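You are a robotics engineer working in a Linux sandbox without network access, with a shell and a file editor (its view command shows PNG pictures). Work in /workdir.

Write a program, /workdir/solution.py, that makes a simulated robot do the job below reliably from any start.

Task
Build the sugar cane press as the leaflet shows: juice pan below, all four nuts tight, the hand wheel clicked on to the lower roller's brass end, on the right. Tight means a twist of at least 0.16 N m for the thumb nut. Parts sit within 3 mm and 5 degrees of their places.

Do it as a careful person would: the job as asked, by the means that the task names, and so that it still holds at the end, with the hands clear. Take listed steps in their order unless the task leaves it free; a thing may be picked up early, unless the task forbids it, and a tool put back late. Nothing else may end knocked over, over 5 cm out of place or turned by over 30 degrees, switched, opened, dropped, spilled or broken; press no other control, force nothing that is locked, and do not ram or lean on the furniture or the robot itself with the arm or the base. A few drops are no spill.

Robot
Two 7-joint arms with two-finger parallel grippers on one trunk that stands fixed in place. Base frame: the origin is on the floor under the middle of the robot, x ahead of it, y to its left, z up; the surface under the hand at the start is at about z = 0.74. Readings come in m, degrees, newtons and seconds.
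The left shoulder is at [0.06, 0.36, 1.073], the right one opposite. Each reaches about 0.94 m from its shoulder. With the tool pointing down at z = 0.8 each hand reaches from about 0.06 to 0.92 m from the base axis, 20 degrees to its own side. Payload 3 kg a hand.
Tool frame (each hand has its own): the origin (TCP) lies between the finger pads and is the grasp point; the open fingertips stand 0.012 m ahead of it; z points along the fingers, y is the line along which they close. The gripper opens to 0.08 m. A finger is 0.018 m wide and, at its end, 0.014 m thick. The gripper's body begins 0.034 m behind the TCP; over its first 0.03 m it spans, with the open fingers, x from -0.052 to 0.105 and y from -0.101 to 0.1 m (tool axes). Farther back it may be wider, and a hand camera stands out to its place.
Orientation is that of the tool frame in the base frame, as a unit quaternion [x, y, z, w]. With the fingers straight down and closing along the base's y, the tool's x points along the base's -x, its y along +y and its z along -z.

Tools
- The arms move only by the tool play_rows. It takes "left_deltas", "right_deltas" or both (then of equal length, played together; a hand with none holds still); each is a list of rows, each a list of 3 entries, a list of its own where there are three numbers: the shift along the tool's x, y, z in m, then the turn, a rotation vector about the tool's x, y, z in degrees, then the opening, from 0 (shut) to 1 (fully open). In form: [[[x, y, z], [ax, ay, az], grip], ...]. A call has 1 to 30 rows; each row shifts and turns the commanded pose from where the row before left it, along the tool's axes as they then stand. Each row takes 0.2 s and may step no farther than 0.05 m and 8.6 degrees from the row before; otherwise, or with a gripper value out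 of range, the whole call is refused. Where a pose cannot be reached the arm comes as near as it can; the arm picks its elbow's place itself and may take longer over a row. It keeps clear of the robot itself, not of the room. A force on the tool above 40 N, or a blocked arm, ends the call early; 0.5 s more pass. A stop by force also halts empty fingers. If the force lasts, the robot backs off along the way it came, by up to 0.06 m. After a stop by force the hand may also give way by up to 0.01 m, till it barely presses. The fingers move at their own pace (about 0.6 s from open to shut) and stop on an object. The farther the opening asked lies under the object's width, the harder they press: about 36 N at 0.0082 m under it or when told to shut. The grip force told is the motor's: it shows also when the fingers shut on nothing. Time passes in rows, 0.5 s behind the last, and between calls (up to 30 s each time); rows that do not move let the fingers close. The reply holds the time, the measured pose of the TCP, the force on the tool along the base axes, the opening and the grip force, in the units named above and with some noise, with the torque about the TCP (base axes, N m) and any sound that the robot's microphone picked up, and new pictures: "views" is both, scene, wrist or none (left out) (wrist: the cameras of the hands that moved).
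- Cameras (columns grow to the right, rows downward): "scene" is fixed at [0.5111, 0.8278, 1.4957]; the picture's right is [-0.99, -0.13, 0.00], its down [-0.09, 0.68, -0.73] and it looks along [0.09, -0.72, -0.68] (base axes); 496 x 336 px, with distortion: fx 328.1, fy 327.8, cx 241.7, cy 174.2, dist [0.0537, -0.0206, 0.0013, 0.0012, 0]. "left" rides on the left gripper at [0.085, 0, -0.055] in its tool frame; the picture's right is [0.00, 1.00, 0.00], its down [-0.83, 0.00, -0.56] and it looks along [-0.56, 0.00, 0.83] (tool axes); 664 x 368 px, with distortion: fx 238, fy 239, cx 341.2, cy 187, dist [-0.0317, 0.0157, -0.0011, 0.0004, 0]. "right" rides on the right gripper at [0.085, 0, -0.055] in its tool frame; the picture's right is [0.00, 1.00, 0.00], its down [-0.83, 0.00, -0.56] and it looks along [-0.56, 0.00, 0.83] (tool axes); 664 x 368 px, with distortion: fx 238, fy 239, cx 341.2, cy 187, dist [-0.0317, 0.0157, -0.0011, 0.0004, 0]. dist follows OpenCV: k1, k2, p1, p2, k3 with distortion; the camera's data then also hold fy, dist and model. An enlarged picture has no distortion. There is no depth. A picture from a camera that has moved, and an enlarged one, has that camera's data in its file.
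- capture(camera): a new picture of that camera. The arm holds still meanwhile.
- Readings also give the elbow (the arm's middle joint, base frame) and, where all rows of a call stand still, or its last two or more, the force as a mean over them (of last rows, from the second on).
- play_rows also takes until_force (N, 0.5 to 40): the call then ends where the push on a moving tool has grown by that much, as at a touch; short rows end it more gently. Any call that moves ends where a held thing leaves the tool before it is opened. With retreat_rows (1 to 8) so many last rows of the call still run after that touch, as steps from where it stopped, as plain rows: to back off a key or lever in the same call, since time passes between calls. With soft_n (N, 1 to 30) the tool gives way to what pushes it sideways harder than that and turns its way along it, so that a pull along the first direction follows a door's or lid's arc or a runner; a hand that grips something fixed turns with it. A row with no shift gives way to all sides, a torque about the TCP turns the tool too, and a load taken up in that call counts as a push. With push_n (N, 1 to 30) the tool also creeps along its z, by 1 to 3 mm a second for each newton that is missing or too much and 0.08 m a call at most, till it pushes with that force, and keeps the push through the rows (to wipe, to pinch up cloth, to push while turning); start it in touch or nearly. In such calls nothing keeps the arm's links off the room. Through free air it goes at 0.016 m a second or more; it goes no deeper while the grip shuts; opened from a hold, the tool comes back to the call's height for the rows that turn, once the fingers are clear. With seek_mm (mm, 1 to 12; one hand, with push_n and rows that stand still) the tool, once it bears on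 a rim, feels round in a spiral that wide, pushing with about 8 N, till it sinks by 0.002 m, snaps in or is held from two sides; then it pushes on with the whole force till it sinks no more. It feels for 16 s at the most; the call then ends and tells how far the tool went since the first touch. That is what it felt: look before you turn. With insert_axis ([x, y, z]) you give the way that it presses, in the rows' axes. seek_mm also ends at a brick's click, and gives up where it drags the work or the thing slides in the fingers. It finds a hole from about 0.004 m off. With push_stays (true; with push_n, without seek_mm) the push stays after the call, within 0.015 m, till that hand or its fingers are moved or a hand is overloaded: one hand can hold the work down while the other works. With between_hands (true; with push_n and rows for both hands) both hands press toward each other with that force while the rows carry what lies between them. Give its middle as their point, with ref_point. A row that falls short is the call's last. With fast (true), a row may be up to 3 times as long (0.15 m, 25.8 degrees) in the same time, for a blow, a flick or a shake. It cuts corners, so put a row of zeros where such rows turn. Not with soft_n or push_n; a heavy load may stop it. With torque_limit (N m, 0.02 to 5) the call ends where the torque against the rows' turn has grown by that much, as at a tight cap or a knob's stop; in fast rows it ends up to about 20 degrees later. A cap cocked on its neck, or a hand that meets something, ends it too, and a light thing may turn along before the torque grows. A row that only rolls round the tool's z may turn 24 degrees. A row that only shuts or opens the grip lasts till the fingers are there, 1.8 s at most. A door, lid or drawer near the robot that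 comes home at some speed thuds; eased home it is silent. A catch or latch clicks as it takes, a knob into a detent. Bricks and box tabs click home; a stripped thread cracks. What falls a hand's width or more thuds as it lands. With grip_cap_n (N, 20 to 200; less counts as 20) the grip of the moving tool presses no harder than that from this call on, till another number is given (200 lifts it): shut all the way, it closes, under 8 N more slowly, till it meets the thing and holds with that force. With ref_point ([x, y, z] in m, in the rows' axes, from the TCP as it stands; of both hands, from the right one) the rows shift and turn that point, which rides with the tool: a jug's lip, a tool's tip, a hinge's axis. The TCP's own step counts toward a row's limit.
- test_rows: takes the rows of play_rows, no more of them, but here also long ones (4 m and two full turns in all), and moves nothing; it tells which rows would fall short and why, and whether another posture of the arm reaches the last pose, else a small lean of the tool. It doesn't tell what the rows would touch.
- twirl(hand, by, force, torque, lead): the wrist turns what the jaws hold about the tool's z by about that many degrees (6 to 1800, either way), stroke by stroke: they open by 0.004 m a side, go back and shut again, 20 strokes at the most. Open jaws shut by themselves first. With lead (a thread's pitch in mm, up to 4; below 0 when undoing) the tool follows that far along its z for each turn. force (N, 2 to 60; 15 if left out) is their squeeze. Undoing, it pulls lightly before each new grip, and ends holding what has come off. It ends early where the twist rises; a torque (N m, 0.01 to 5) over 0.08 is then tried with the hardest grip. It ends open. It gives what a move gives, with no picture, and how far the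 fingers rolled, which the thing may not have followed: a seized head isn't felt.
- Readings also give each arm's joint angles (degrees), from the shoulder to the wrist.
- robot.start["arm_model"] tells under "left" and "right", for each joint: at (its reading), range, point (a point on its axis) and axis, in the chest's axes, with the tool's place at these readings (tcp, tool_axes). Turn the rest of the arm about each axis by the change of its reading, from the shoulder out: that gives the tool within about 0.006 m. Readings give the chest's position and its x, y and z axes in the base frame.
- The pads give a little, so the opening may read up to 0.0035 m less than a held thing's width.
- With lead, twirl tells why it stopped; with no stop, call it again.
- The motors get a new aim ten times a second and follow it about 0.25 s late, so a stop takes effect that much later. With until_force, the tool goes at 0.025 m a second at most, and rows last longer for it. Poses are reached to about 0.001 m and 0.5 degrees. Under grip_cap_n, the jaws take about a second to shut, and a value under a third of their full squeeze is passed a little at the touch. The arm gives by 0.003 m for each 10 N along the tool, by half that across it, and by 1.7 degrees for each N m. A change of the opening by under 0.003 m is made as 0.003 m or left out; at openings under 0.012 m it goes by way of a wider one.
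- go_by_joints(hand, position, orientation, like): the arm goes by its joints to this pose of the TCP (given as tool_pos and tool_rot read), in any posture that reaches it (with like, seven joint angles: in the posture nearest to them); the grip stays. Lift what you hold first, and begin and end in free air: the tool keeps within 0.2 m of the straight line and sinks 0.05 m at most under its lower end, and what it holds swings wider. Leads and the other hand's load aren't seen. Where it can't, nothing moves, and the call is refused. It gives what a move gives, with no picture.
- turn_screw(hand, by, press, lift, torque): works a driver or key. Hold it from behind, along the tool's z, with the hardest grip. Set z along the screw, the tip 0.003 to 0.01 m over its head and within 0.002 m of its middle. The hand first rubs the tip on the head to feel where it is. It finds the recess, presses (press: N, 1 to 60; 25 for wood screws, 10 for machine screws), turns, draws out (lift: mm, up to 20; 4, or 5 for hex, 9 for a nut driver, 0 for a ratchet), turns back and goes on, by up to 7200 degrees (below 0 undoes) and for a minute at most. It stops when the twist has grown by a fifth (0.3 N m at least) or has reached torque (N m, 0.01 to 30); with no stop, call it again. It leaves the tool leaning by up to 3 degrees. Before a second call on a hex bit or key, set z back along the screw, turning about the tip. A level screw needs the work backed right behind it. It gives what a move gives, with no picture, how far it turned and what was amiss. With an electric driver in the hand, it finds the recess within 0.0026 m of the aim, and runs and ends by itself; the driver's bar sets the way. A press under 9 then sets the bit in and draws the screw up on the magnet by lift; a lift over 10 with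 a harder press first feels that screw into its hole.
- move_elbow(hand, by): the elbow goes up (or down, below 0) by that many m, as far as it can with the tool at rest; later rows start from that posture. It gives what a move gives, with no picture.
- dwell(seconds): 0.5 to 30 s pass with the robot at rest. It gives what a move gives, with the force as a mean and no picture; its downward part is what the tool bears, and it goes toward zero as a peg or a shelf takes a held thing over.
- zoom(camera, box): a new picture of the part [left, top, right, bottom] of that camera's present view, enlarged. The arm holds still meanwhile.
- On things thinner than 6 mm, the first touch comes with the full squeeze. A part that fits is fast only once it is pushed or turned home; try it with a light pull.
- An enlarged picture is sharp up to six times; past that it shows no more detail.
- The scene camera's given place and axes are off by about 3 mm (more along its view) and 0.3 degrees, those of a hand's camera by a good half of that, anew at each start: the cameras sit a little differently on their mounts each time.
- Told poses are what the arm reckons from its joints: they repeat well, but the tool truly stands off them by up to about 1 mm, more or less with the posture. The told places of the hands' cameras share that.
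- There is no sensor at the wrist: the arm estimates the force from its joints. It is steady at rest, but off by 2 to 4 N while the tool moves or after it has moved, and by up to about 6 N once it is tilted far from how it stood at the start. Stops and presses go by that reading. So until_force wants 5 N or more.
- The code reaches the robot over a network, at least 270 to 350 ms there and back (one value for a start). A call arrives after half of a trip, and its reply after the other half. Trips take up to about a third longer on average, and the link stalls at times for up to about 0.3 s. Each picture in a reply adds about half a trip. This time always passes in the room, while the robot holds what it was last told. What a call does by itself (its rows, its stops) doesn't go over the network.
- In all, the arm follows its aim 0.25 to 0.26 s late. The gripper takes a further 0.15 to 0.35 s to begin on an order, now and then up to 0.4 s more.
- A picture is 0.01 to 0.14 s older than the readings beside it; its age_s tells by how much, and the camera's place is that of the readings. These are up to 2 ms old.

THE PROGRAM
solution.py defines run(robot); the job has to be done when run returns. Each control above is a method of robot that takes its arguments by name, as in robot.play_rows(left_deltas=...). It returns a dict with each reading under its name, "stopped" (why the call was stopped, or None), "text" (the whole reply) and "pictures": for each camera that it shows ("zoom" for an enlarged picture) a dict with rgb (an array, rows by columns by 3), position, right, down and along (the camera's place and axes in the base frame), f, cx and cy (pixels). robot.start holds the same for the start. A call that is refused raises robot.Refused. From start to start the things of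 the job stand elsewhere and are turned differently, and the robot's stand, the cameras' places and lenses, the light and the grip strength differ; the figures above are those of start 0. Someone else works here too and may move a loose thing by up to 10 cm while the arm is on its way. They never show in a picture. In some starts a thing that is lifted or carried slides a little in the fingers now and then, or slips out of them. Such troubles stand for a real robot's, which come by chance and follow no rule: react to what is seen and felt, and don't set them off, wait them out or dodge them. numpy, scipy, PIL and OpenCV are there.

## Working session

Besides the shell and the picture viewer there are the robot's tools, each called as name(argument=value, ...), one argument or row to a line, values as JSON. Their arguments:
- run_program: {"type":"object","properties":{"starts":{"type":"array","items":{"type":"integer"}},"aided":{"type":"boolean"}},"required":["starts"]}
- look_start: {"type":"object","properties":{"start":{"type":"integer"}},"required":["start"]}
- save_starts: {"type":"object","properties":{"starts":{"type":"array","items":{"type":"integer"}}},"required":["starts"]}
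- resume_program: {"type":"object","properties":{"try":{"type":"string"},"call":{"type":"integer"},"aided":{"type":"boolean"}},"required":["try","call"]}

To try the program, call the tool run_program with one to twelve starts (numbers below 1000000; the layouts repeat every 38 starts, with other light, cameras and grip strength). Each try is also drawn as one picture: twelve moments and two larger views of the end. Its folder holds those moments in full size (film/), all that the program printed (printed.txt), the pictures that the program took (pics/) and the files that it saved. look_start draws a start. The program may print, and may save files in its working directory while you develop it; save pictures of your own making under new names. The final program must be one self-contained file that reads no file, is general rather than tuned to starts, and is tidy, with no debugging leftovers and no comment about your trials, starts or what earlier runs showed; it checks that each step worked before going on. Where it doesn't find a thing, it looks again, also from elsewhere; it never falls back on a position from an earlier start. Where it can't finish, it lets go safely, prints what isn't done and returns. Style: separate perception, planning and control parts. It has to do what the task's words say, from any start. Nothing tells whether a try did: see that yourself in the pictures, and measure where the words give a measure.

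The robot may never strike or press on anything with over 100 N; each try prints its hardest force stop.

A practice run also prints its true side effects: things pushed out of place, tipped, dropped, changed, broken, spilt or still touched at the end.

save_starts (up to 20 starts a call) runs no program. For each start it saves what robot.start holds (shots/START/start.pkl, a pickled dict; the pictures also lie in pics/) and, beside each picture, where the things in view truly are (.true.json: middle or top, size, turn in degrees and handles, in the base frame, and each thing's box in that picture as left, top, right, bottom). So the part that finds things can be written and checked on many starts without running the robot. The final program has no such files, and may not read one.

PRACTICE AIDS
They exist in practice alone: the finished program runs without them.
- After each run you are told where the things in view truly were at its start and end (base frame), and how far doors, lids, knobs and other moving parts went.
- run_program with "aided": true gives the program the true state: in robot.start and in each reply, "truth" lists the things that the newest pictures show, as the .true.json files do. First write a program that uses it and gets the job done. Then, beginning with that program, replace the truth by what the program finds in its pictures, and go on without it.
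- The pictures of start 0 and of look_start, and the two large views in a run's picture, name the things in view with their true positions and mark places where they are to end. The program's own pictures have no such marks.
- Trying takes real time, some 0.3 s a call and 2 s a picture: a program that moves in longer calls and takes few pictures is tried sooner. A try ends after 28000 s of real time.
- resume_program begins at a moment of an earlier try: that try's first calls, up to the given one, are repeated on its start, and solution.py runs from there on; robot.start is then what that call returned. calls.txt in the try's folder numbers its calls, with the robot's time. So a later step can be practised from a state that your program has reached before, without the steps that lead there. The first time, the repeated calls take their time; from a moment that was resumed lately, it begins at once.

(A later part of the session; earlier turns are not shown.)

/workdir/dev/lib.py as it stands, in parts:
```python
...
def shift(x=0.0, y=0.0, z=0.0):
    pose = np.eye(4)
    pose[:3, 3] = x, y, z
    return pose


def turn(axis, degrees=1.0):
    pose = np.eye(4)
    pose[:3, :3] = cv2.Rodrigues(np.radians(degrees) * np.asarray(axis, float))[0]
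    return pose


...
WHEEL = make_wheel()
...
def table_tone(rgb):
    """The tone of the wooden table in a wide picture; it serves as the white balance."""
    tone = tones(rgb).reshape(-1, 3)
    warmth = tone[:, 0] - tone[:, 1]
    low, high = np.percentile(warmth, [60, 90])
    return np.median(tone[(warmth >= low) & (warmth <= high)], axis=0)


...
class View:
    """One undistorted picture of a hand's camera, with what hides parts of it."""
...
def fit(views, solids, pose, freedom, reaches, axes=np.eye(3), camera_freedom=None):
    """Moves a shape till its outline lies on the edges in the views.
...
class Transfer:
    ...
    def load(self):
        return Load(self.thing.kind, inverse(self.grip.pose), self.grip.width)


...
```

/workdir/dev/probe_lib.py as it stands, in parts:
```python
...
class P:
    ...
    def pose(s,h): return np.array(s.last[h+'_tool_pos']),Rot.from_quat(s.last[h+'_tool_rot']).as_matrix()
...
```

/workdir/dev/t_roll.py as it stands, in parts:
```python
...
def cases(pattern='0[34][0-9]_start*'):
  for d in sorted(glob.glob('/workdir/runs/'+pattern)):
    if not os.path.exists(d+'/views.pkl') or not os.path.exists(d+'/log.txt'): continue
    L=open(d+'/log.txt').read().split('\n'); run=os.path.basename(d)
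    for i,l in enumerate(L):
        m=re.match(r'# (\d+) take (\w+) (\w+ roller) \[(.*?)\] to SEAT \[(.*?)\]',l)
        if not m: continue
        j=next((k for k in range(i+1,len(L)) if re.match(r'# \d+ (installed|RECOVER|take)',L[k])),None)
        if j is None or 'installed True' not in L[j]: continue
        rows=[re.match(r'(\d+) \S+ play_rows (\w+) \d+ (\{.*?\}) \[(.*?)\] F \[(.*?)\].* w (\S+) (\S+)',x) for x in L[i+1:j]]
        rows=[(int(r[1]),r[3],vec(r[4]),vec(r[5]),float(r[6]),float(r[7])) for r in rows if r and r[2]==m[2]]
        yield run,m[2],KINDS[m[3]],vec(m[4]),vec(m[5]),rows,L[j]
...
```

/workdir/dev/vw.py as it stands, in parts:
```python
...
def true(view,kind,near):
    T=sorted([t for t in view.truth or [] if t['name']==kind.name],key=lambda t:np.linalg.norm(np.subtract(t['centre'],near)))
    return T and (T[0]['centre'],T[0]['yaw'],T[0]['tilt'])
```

View /tmp/m.png

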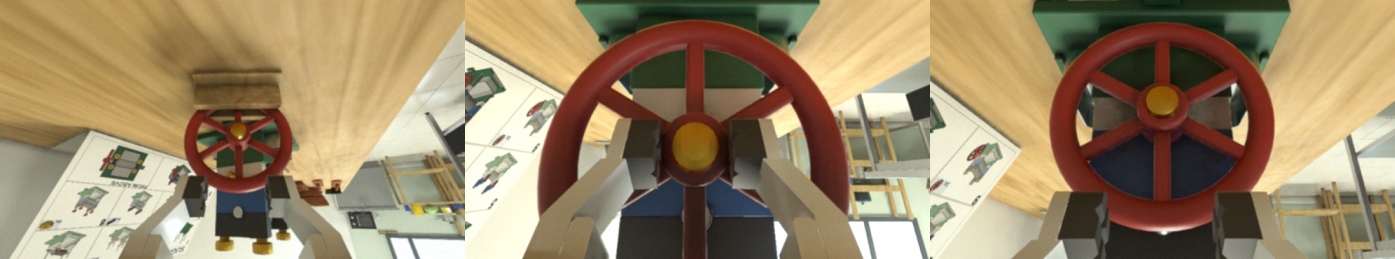

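```bash
cd /workdir; grep -h "installed True hand wheel" runs/*/log.txt /dev/null -H | sed -E 's/runs\///; s/\/log.txt//; s/cpu [0-9]+//' | cut -c1-150 | tail -50; grep -n "WHEEL" src/b_parts*.py src/d_planning*.py | cut -c1-170; ls runs/045_start389/pics | tail -4; tail -32 runs/045_start389/calls.txt | tr '\n' ';'
```

```text
028_start41:# 327 installed True hand wheel  true [([0.658, -0.007, 0.831], 4.0, 90)] [ 0.6563 -0.0068  0.831 ]
030_start101:# 313 installed True hand wheel  true [([0.758, -0.157, 0.831], 2.0, 90)] [ 0.7572 -0.1547  0.8316]
030_start107:# 310 installed True hand wheel  true [([0.708, -0.057, 0.831], 1.0, 90)] [ 0.7078 -0.0567  0.831 ]
030_start91:# 343 installed True hand wheel  true [([0.608, -0.057, 0.831], 1.0, 90)] [ 0.6065 -0.0571  0.8309]
030_start92:# 321 installed True hand wheel  true [([0.658, 0.044, 0.831], 5.0, 90)] [0.658  0.0434 0.8316]
030_start95:# 319 installed True hand wheel  true [([0.558, -0.108, 0.831], 1.0, 90)] [ 0.5574 -0.1057  0.8316]
033_start41:# 356 installed True hand wheel  true [([0.658, -0.006, 0.831], 179.0, 90)] [ 0.6562 -0.0069  0.832 ]
034_start115:# 360 installed True hand wheel  true [([0.557, -0.007, 0.831], 180.0, 90)] [ 0.5557 -0.0067  0.832 ]
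034_start116:# 369 installed True hand wheel  true [([0.707, -0.057, 0.831], 1.0, 90)] [ 0.706  -0.0558  0.832 ]
034_start118:# 357 installed True hand wheel  true [([0.658, -0.007, 0.831], 1.0, 90)] [ 0.6561 -0.0068  0.832 ]
034_start119:# 402 installed True hand wheel  true [([0.757, -0.107, 0.831], 1.0, 90)] [ 0.7559 -0.1062  0.832 ]
034_start121:# 374 installed True hand wheel  true [([0.657, 0.043, 0.831], 179.0, 90)] [0.6564 0.0438 0.832 ]
034_start123:# 549 installed True hand wheel  true [([0.657, -0.008, 0.831], 2.0, 90)] [ 0.656  -0.0069  0.832 ]
034_start125:# 386 installed True hand wheel  true [([0.657, -0.057, 0.831], 177.0, 90)] [ 0.6571 -0.0555  0.832 ]
034_start126:# 377 installed True hand wheel  true [([0.657, -0.057, 0.831], 175.0, 90)] [ 0.6551 -0.0556  0.832 ]
034_start127:# 331 installed True hand wheel  true [([0.608, -0.057, 0.831], 178.0, 90)] [ 0.6064 -0.0562  0.832 ]
035_start128:# 542 installed True hand wheel  true [([0.707, -0.158, 0.831], 5.0, 90)] [ 0.7064 -0.1544  0.832 ]
035_start143:# 585 installed True hand wheel  true [([0.658, -0.107, 0.831], 2.0, 90)] [ 0.6569 -0.1051  0.832 ]
035_start151:# 571 installed True hand wheel  true [([0.657, 0.043, 0.831], 0.0, 90)] [0.6552 0.0444 0.832 ]
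src/b_parts.py:192:WHEEL = make_wheel()
src/b_parts.py:195:LOOSE_KINDS = (PAN, WHEEL, *ROLLERS, *BEARINGS, NUT)
src/b_parts.py:198:STANDS = {WHEEL: np.vstack([shell((-0.05, 0.05), (-0.033, 0.037), (-0.065, -0.058), gap=0.008),
src/d_planning.py:362:                    entry=Z * 0.02 - Y * 0.034, lays=WHEEL.rests[1:2])
src/d_planning.py:373:    WHEEL: wheel_handling(),
src/d_planning.py:391:    return Z * 0.066 + 0.05 * back / (np.linalg.norm(back) + 1e-9) if kind is WHEEL else Z * HOVER
src/d_planning.py:568:        slant = 0.6 if kind in (*ROLLERS, WHEEL) else 0.3   # how steeply the jaws may close
src/d_planning.py:634:        if kind is WHEEL and kind in self.scene.stands:
src/d_planning.py:701:        presses = sorted((self.pinches if kind is WHEEL else self.presses)(room, thing),
src/d_planning.py:705:                if kind is WHEEL or height * abs(np.sin(np.radians(angle))) < 0.0225]
src/d_planning.py:724:        in_holder = thing.kind is WHEEL and holder is not None and distance(holder, thing.pose) < 0.01
src/d_planning.py:764:                groups.append((not direct, len(group) + (WHEEL in [other.kind for other in group]), take.cost, group))
395_zoom.json
395_zoom.png
423_zoom.json
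423_zoom.png
342 1288.0 s test_rows;343 1290.1 s play_rows;344 1290.4 s zoom;345 1291.6 s play_rows;346 1292.7 s play_rows;347 1296.1 s play_rows;348 1297.4 s play_rows;349 1298.8 s play_rows;350 1300.2 s play_rows;351 1301.6 s play_rows;352 1303.0 s play_rows;353 1304.3 s play_rows;354 1305.7 s play_rows;355 1307.1 s play_rows;356 1308.5 s play_rows;357 1309.9 s play_rows;358 1311.2 s play_rows;359 1312.6 s play_rows;360 1314.0 s play_rows;361 1315.4 s play_rows;362 1316.8 s play_rows;363 1318.1 s play_rows;364 1319.5 s play_rows;365 1320.9 s play_rows;366 1322.3 s play_rows;367 1323.7 s play_rows;368 1325.0 s play_rows;369 1327.3 s play_rows;370 1328.7 s play_rows;371 1328.9 s zoom;372 1329.5 s test_rows;373 1333.8 s play_rows;
```

View /workdir/runs/045_start389/film.png

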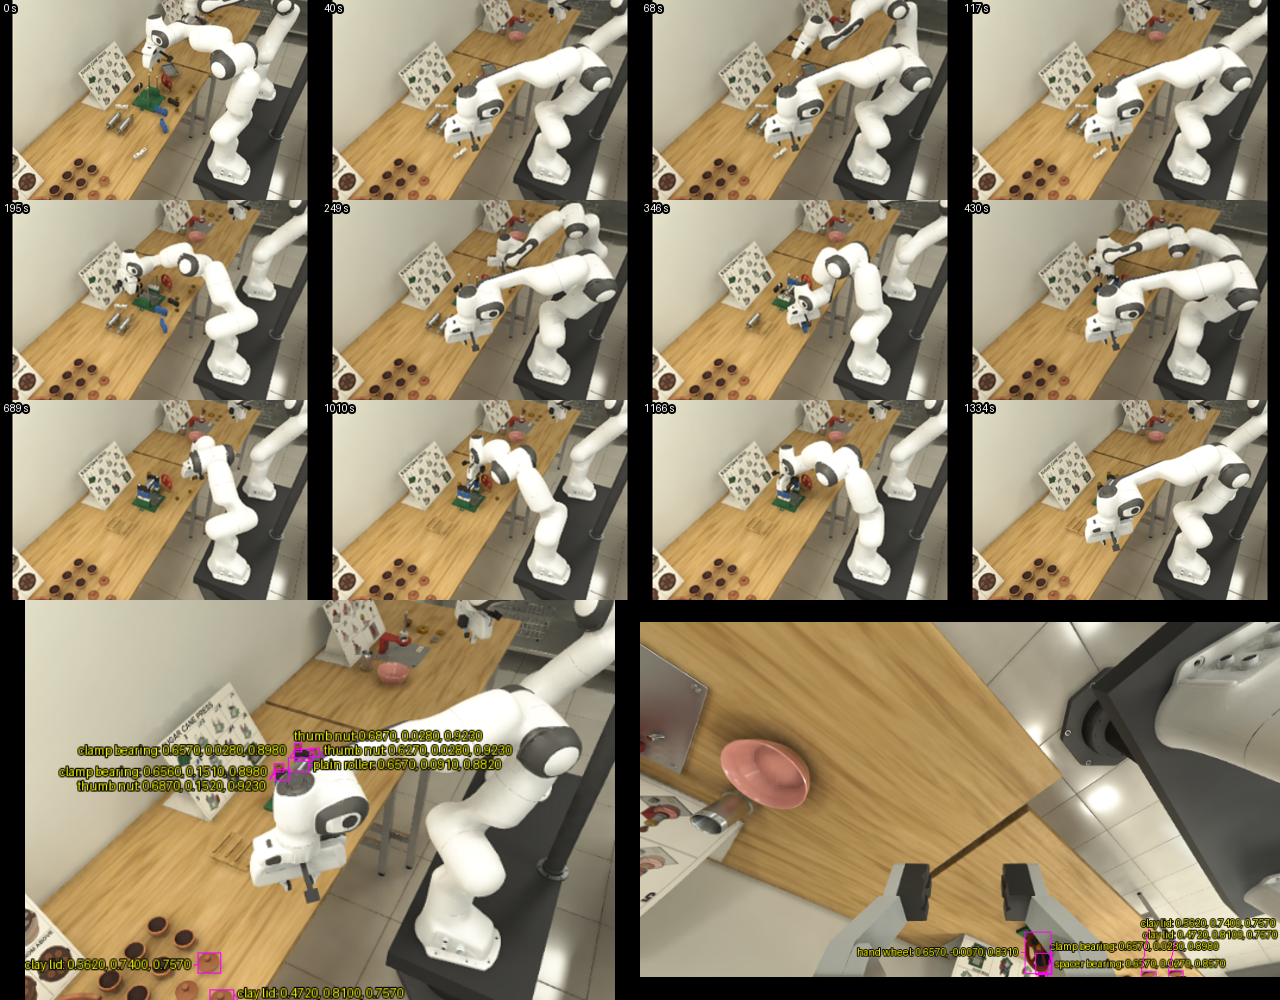

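```bash
cd /workdir; python - <<'E'
import json,glob
for f in sorted(glob.glob('shots/*/pics/*scene.true.json'))[:4]:
    d=json.load(open(f))
    for t in (d if isinstance(d,list) else d.get('things',d)):
        if 'wheel' in str(t.get('name','')): print(t)
E
sed -n 150,200p src/b_parts*.py; sed -n 340,392p src/d_planning*.py; grep -n "^def \|^class " src/c_perception*.py
```

```text
{'name': 'hand wheel', 'centre': [0.799, -0.146, 0.805], 'size': [0.119, 0.119, 0.031], 'yaw': 105.0, 'tilt': 92, 'foot_top_z': [0.745, 0.865], 'box': [182, 108, 215, 132]}
{'name': 'wheel holder', 'centre': [0.798, -0.142, 0.757], 'size': [0.07, 0.1, 0.034], 'yaw': -75.0, 'tilt': 0, 'foot_top_z': [0.74, 0.774], 'box': [186, 127, 214, 144]}
{'name': 'hand wheel', 'centre': [0.487, -0.073, 0.805], 'size': [0.119, 0.119, 0.031], 'yaw': 101.0, 'tilt': 92, 'foot_top_z': [0.745, 0.865], 'box': [230, 141, 267, 168]}
{'name': 'wheel holder', 'centre': [0.486, -0.069, 0.757], 'size': [0.07, 0.1, 0.034], 'yaw': -79.0, 'tilt': 0, 'foot_top_z': [0.74, 0.774], 'box': [232, 162, 263, 181]}
{'name': 'hand wheel', 'centre': [0.796, -0.068, 0.805], 'size': [0.119, 0.119, 0.031], 'yaw': 123.0, 'tilt': 92, 'foot_top_z': [0.745, 0.865], 'box': [232, 124, 267, 150]}
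{'name': 'hand wheel', 'centre': [0.7, -0.208, 0.805], 'size': [0.119, 0.119, 0.031], 'yaw': 111.0, 'tilt': 92, 'foot_top_z': [0.745, 0.865], 'box': [294, 115, 309, 153]}
def make_wheel():
    section = lathe(X, [(0, RIM_TUBE)], (0, 0, RIM), 12)
    solids = [(np.vstack([carry(turn(Y, angle), section), carry(turn(Y, angle + 12), section)]), "red")
              for angle in range(0, 360, 12)]
    spoke = lathe(Z, [(HUB_RADIUS, 0.004), (RIM, 0.004)], sides=8)
    solids += [(carry(turn(Y, angle), spoke), "red") for angle in range(0, 360, 60)]
    solids.append((lathe(Y, [(-0.011, HUB_RADIUS), (HUB_FACE, HUB_RADIUS)], sides=24), "red"))
    solids.append((lathe(Y, [(-0.011, 0.008), (-CAP_FACE, 0.008)], sides=24), "brass"))
    rim, web = lathe(Y, [(0, RIM)], sides=72), lathe(Y, [(0, 0.025), (0, 0.038)], sides=24)
    balls = np.vstack([np.column_stack([rim, np.full(len(rim), RIM_TUBE + 0.0007)]),
                       np.column_stack([web, np.full(len(web), 0.004)]),
                       rod((0, -0.004, 0), (0, 0.002, 0), 0.0135)])
    return Kind("hand wheel", 1, "red", solids, balls,
                [shift(z=0.0645), *resting(solids, turn(X, -90), ON_SIDE)], 0.013)


def make_pan():
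    top = PAN_HEIGHT / 2
    mouth = np.vstack([lathe(Z, [(top, 0.01)], (end * (PAN_X - 0.01), side * (PAN_Y - 0.01), 0), 16)
                       for end in SIDES for side in SIDES])
    balls = shell((-PAN_X, PAN_X), (-PAN_Y, PAN_Y), (-top, top))
    rim = (np.abs(balls[:, 0]) == PAN_X) | (np.abs(balls[:, 1]) == PAN_Y)
    return Kind("juice pan", 1, "grey", [(mouth, "grey")], balls[rim | (balls[:, 2] == -top)], [shift(z=top)], 0.098)


def make_leaflet():
    half = LEAFLET_WIDTH / 2
    corners = np.array([(x, y, z) for x, z in ((0, 0), (LEAFLET_DEPTH, LEAFLET_HEIGHT)) for y in (-half, half)])
    lines = [rod((0, y, 0), (LEAFLET_DEPTH, y, LEAFLET_HEIGHT), 0.004, 0.015) for y in np.linspace(-half, half, 29)]
    stand = [rod((0.19, y, 0), (0.19, y, 0.2), 0.01, 0.02) for y in (-half, half)]
    return Kind("leaflet", 1, "grey", [(corners, "grey")], np.vstack(lines + stand), [UPRIGHT], 0.2)


FRAME = make_frame()
LEAFLET = make_leaflet()
PAN = make_pan()
BOTTOM = make_bearing("bottom bearing", BOTTOM_HEIGHT, "white", (1,))
SPACER = make_bearing("spacer bearing", SPACER_HEIGHT, "blue", (-1, 1))
CLAMP = make_bearing("clamp bearing", CLAMP_HEIGHT, "black", (-1,))
DRIVE_ROLLER = make_roller("drive roller", True)
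PLAIN_ROLLER = make_roller("plain roller", False)
NUT = make_nut()
WHEEL = make_wheel()
BEARINGS = (BOTTOM, SPACER, CLAMP)
ROLLERS = (DRIVE_ROLLER, PLAIN_ROLLER)
LOOSE_KINDS = (PAN, WHEEL, *ROLLERS, *BEARINGS, NUT)

# What a part stands in at the start, in the part's own axes.
STANDS = {WHEEL: np.vstack([shell((-0.05, 0.05), (-0.033, 0.037), (-0.065, -0.058), gap=0.008),
                            shell((-0.05, 0.05), (-0.017, 0.021), (-0.058, -0.031), gap=0.008)]),
          **dict.fromkeys(ROLLERS, np.vstack([shell((-0.03, 0.03), (-0.06, 0.06), (-0.030, -0.022), gap=0.008),
    grips += [Grip(face @ shift(0.0045 * np.sign(tilt), 0, 0.009) @ pointing(0, tilt), width, 8, False)
              for face, tilts in ((UPRIGHT, (46, -44, 63)), (UPSIDE_DOWN, (46, -27))) for tilt in tilts]
    seats = [shift(end * STUD_X, side * STUD_Y, CLAMP_TOP + NUT_HEIGHT / 2) for end in SIDES[::-1] for side in SIDES]
    return Handling(grips, [turn(Z, angle) for angle in range(0, 360, 15)], seats,
                    entry=Z * (STUD_TOP - CLAMP_TOP + 0.022),
                    lays=resting(NUT.solids, *(turn(Y, lean) for lean in both_ways(0, 9, 17))),
                    halfway=resting(NUT.solids, *(turn(Y, side * lean) for side in SIDES for lean in (98, 107))),
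                    touches=[0 * X], tippy=True)


def wheel_handling():
    """The wheel is heavy, so the fingers hold its hub, their leading corners between the spokes.

    It can also hang from the top of its rim, to be turned round in its holder.
    """
    grips = [Grip(face @ shift(y=-0.0025) @ pointing(side * 90, -side * tilt) @ shift(side * 0.009, 0, -0.012),
                  2 * HUB_RADIUS, abs(tilt - 42) / 40 + 0.5 * (side > 0), seats=face is UPRIGHT)
             for face in (UPRIGHT, turn(Z, 180)) for side in SIDES for tilt in (30, 40, 52, 64)]
    grips += [Grip(shift(z=RIM + 0.002) @ pointing(heading, tilt), 2 * RIM_TUBE, 1 + abs(tilt) / 30, False, True)
              for heading in (0, 180) for tilt in both_ways(0, 20)]
    return Handling(grips, [turn(Y, angle) for angle in range(0, 360, 60)],
                    [shift(0, -SHOULDER - HUB_FACE, LOWER_AXIS)],
                    entry=Z * 0.02 - Y * 0.034, lays=WHEEL.rests[1:2])


HANDLING = {
    PAN: pan_handling(),
    BOTTOM: bearing_handling(BOTTOM, PEDESTAL_TOP, 0.0045, 0.064),
    DRIVE_ROLLER: roller_handling(DRIVE_ROLLER, LOWER_AXIS, (0,)),
    SPACER: bearing_handling(SPACER, LOWER_AXIS, 0.006, 0.020),
    PLAIN_ROLLER: roller_handling(PLAIN_ROLLER, UPPER_AXIS, (0, 180)),
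    CLAMP: bearing_handling(CLAMP, UPPER_AXIS, 0.004, 0.012),
    NUT: nut_handling(),
    WHEEL: wheel_handling(),
}
JAW_ROOM, RELEASE_ROOM = 0.012, 0.006


def settled(kind, pose):
    """The rest into which a part falls from a pose that is near to one."""
    def likeness(rest, symmetry):
        return (rest @ symmetry)[2, :3] @ pose[2, :3] - abs(TABLE + rest[2, 3] - pose[2, 3])

    rest, symmetry = max(itertools.product(kind.rests, HANDLING[kind].symmetries), key=lambda pair: likeness(*pair))
    heading = pose @ inverse(rest @ symmetry)
    return shift(*pose[:2, 3], TABLE) @ turn(Z, bearing_of(heading[:3, 0])) @ rest


def way_up(kind, tool):
    """From a grip on a part to where the hand waits over it; over the wheel, it has to back out from under the rim."""
    back = tool[:3, 2] * (-1, -1, 0)
    return Z * 0.066 + 0.05 * back / (np.linalg.norm(back) + 1e-9) if kind is WHEEL else Z * HOVER

12:def tones(rgb):
18:def table_tone(rgb):
26:def ramp(values, low, high):
30:def fill(mask, pixels):
36:def opened(mask, size):
41:def grown(mask, pixels):
46:class View:
131:class Edges:
142:class Fit:
152:def facing(solids, pose, camera):
159:def trace(view, camera, solids, pose, reach):
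194:def nearest_edge(view, shade, spots, normals, reach):
206:def fit(views, solids, pose, freedom, reaches, axes=np.eye(3), camera_freedom=None):
256:def silhouette(view, kind, pose, corner=(0, 0), shape=None, shades=None):
264:def stencil(mask, margin):
270:def seeds(view, kind, shade):
288:def match(view, kind, seed, rest):
305:def overlap(view, kind, pose):
311:def in_sight(view, kind, pose):
315:def holes(view, kind, pose):
327:def notch_match(view, kind, pose):
339:def brass_share(view, kind, pose):
345:def fit_on_table(views, kind, pose):
354:def fit_in_hand(view, kind, pose):
367:def fit_pan(view, seat, frame):
389:def confirm(view, kind, pose):
405:def identify(view, kind, pose):
423:def is_present(view, kind, pose, most_frame=1.0):
430:def is_gone(view, thing):
438:def table_mask(view):
445:def rough_finds(view, kind, ground, rests):
453:def search(view, kinds):
470:def evidence(view, kind, pose):
481:def recognise(views, kind, guess, trust):
503:def leaflet_foot(view, axes):
518:def locate_leaflet(views, frame):
537:def read_ground(views, frame, known):
```

```bash
cd /workdir; sed -n 46,130p src/c_perception*.py; sed -n 206,256p src/c_perception*.py; sed -n 354,366p src/c_perception*.py; sed -n 423,430p src/c_perception*.py; cat runs/045_start389/pics/423_zoom.json
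```

```text
class View:
    """One undistorted picture of a hand's camera, with what hides parts of it."""

    def __init__(self, picture, correction, wood, opening):
        self.focal = picture["f"]
        self.centre = np.array([picture["cx"], picture["cy"]])
        self.told = shift(*picture["position"])
        axes = np.column_stack([picture["right"], picture["down"], picture["along"]])
        self.told[:3, :3] = Rotation.from_matrix(axes).as_matrix()
        self.pose = self.told @ correction
        self.tool = self.told @ inverse(CAMERA)
        self.tone = tones(picture["rgb"]) - np.float32(wood)
        self.shape = self.tone.shape[:2]
        self.shades = self._shades()
        self.hidden = np.zeros(self.shape, np.uint8)
        for limits in finger_boxes(opening):
            self.hide(carry(self.tool, box(*limits)), 0.001)

    def _shades(self):
        """For each colour, how surely every pixel has it."""
        red, blue, light = (self.tone[..., channel] for channel in range(3))
        near = {name: np.exp(-np.minimum(((red - a) ** 2 + (blue - b) ** 2) / 0.05, 60))
                for name, (a, b) in PALETTE.items()}
        total = sum(near.values())
        shades = {name: value / total for name, value in near.items()}
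        table = shades["wood"]
        for size in (501, 121):   # brightness counts from that of the table nearby; dark parts can have its hue too
            self.light = light - cv2.blur(table * light, (size, size)) / (cv2.blur(table, (size, size)) + 0.02)
            table = shades["wood"] * ramp(self.light, -0.8, -0.5)
        plain = shades["grey"] + shades["wood"]
        shades["white"] = np.maximum(shades["grey"] * ramp(self.light, -0.35, -0.1),
                                     plain * ramp(self.light, 0.35, 0.55))
        shades["black"] = np.maximum(shades["grey"] * ramp(-self.light, -0.05, 0.15),
                                     plain * ramp(-self.light, 0.6, 0.9))
        glare = ramp(self.light, 0.3, 0.5) * ramp(-blue, -0.3, -0.2)
        shades["brass"] = np.maximum(shades["brass"], glare)
        shades["hole"] = -1.5 * light
        return shades

    def colour(self, shade):
        return np.where(self.hidden, np.float32(UNSEEN), self.shades[shade])

    def project(self, points, pose=None):
        """Pixels and depths of points given in the base frame."""
        local = carry(inverse(self.pose if pose is None else pose), np.atleast_2d(points))
        depth = np.maximum(local[:, 2], 0.005)
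        return local[:, :2] / depth[:, None] * self.focal + self.centre, depth

    def on_level(self, pixels, height):
        """Where the rays through these pixels meet a level plane."""
        flat = (np.atleast_2d(pixels) - self.centre) / self.focal
        rays = np.column_stack([flat, np.ones(len(flat))]) @ self.pose[:3, :3].T
        reach = (height - self.pose[2, 3]) / np.minimum(rays[:, 2], -0.05)
        return self.pose[:3, 3] + rays * reach[:, None]

    def scale(self, point):
        """Pixels per metre at a point."""
        return self.focal / self.project(point)[1][0]

    def hide(self, corners, margin):
        pixels, depth = self.project(corners)
        if depth.min() > 0.01:
            self.hidden |= grown(fill(np.zeros(self.shape, np.uint8), pixels), margin * self.focal / depth.mean() + 1)

    def shows(self, pixels):
        column, row = np.round(np.clip(pixels, -1e4, 1e4)).astype(int).T
        seen = (column > 2) & (column < self.shape[1] - 3) & (row > 2) & (row < self.shape[0] - 3)
        seen[seen] = self.hidden[row[seen], column[seen]] == 0
        return seen

    def read(self, image, pixels):
        grid = np.float32(pixels).reshape(len(pixels), -1, 2)
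        values = cv2.remap(image, grid[..., 0], grid[..., 1], cv2.INTER_LINEAR, borderMode=cv2.BORDER_REPLICATE)
        return values.reshape(np.shape(pixels)[:-1])

    def share(self, shade, points):
        """The mean sureness of a colour over those of the points that are in sight."""
        pixels = self.project(points)[0]
        pixels = pixels[self.shows(pixels)]
        return float(self.read(self.shades[shade], pixels).mean()) if len(pixels) else 0.0


# ---- Fitting a known shape to the edges in pictures -------------------------

@dataclass
def fit(views, solids, pose, freedom, reaches, axes=np.eye(3), camera_freedom=None):
    """Moves a shape till its outline lies on the edges in the views.

    freedom holds how far it may plausibly shift along and turn about the axes;
    with camera_freedom, the camera's seat on its mount is fitted as well.
    """
    spread = np.concatenate([freedom, np.zeros(6) if camera_freedom is None else camera_freedom])
    free = np.flatnonzero(spread)

    def unpack(values):
        change = np.zeros(12)
        change[free] = values * spread[free]
        result = placed(turn(axes @ change[3:6]) @ pose, pose[:3, 3] + axes @ change[:3])
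        return result, shift(*change[6:9]) @ turn(change[9:])

    def traces(values, reach):
        guess, correction = unpack(values)
        found = [(view, trace(view, view.pose @ correction, solids, guess, reach)) for view in views]
        return [(view, edges) for view, edges in found if edges is not None]

    def misses(values, found, reach):
        guess, correction = unpack(values)
        errors = []
        for view, edges in found:
            pixels = view.project(carry(guess, edges.points), view.pose @ correction)[0]
            error = ((pixels - edges.pixels) * edges.normals).sum(axis=1)
            errors.append((error / np.maximum(reach / 3 / edges.metres, 0.5))[np.isfinite(edges.miss)])
        error = np.concatenate(errors)
        return np.concatenate([0.5 * np.sign(error) * np.sqrt(np.log1p(error ** 2)), values])

    values = np.zeros(len(free))
    for reach in reaches:
        found = traces(values, reach)
        if found:
            values = least_squares(misses, values, args=(found, reach), max_nfev=8).x
    found = [edges for _, edges in traces(values, 0.001)]
    agreement = {}
    if found:
        close = np.concatenate([np.abs(edges.miss) < np.maximum(1.3, 0.0006 / edges.metres) for edges in found])
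        shades = np.concatenate([edges.shades for edges in found])
        agreement = {str(shade): float(close[shades == shade].mean()) for shade in np.unique(shades)}
    return Fit(*unpack(values), agreement)


# ---- Searching a picture for parts -------------------------------------------

UNSEEN = 0.3   # how surely a hidden pixel is taken to have any colour
LEAST_OVERLAP = {"green": 0.4, "grey": 0.5, "white": 0.5, "blue": 0.5, "black": 0.5, "brass": 0.4, "red": 0.35}


def silhouette(view, kind, pose, corner=(0, 0), shape=None, shades=None):
def fit_in_hand(view, kind, pose):
    """The pose of a held part, which may have slid and swung between the pads; the given one if no outline shows."""
    freedom = (0.003, 0.0003, 0.003, 0, 2, 0) if kind is NUT else (0.003, 0.0005, 0.003, 0.5, 4, 0.2)
    pivot, results = placed(view.tool, (view.tool if kind in BEARINGS else pose)[:3, 3]), [(0.3, pose)]
    for angle in (0, -12, 12, -25, 25, -40, 40):
        start = pivot @ turn(Y, angle) @ inverse(pivot) @ pose
        result = fit([view], kind.solids, start, freedom, (0.006, 0.003, 0.0015, 0.001), view.tool[:3, :3])
        results.append((result.agreement.get(kind.shade, 0) - abs(angle) / 200, result.pose))
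        if results[-1][0] > 0.55:
            break
    return max(results, key=lambda result: result[0])[1]


def is_present(view, kind, pose, most_frame=1.0):
    """Whether a part's colour fills what is in sight of its outline, with at most that share of the frame's green."""
    mask = silhouette(view, kind, pose) > view.hidden
    return not mask.any() or (view.shades[kind.shade][mask].mean() > 0.45
                              and view.shades["green"][mask].mean() <= most_frame)


def is_gone(view, thing):
{"position": [0.6574, -0.1702, 0.9068], "right": [-1.0, -0.0031, 0.0081], "down": [0.0058, 0.4518, 0.8921], "along": [-0.0064, 0.8921, -0.4518], "f": 481.4, "cx": 335.6, "cy": 145.8, "age_s": 0.097}
```

```bash
cd /workdir; export OMP_NUM_THREADS=1; cat > dev/t_skew.py <<'E'
import sys,json,glob,os
sys.path.insert(0,'/workdir/dev')
from lib import *
from PIL import Image
def load(f):
    d=json.load(open(f[:-4]+'.json')); d['rgb']=np.array(Image.open(f).convert('RGB')); return d
for run,pos in [a.split('=') for a in sys.argv[1:]]:
    R='/workdir/runs/'+run
    P=sorted(glob.glob(R+'/pics/*_zoom.png'),key=lambda f:int(os.path.basename(f).split('_')[0]))
    pic=load(P[-1]); wide=load(P[-3])
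    v=View(pic,np.eye(4),table_tone(wide['rgb']),0.04)
    pos=np.array(eval(pos)); best=None
    for spin in (0,15,30,45):
      for yaw in (-8,0,8):
        r=fit([v],WHEEL.solids,shift(*pos)@turn(Z,yaw)@turn(Y,spin),(0.003,0.003,0.003,6,10,8),(0.006,0.003,0.0015,0.001))
        if best is None or r.agreement.get('red',0)>best.agreement.get('red',0): best=r
    ax=best.pose[:3,1]
    print(run,'yaw %.1f lean %.1f'%(np.degrees(np.arctan2(-ax[0],ax[1])),np.degrees(np.arcsin(ax[2]))),'spin %.0f'%(np.degrees(np.arctan2(-best.pose[2,0],best.pose[0,0]))%60),((best.pose[:3,3]-pos)*1000).round(1),{k:round(x,2) for k,x in best.agreement.items()})
E
python dev/t_skew.py 045_start389=0.657,-0.007,0.831 045_start395=0.608,-0.057,0.831 045_start388=0.556,0.093,0.831 045_start393=0.607,-0.057,0.831 034_start126=0.657,-0.057,0.831 034_start125=0.657,-0.057,0.831 035_start128=0.707,-0.158,0.831 035_start143=0.658,-0.107,0.831 030_start92=0.658,0.044,0.831
```

```text
045_start389 yaw -0.1 lean 0.2 spin 0 [ 0.8 -0.8 -0.6] {'brass': 0.9, 'red': 0.81}
045_start395 yaw -0.2 lean -0.3 spin 30 [0.6 2.5 1.4] {'brass': 0.82, 'red': 0.69}
045_start388 yaw -0.1 lean -0.5 spin 26 [0.7 0.9 2.4] {'brass': 0.85, 'red': 0.68}
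045_start393 yaw -0.2 lean -0.6 spin 29 [-0.4 -0.6  1. ] {'brass': 0.83, 'red': 0.74}
034_start126 yaw -0.5 lean -0.5 spin 32 [-1.1  3.5  2.6] {'brass': 0.82, 'red': 0.72}
034_start125 yaw -0.0 lean -0.7 spin 58 [-2.1  1.5  2.5] {'brass': 0.8, 'red': 0.75}
035_start128 yaw -0.3 lean -0.6 spin 29 [0.3 4.5 1. ] {'brass': 0.77, 'red': 0.75}
035_start143 yaw -0.4 lean -0.2 spin 28 [-1.   3.9  2.5] {'brass': 0.83, 'red': 0.7}
030_start92 yaw -1.3 lean 0.3 spin 15 [1.6 2.  0. ] {'brass': 0.77, 'red': 0.02}
```

```bash
cd /workdir
cmp solution.py dev/solution_v4.py && echo same
```

```text
same
```

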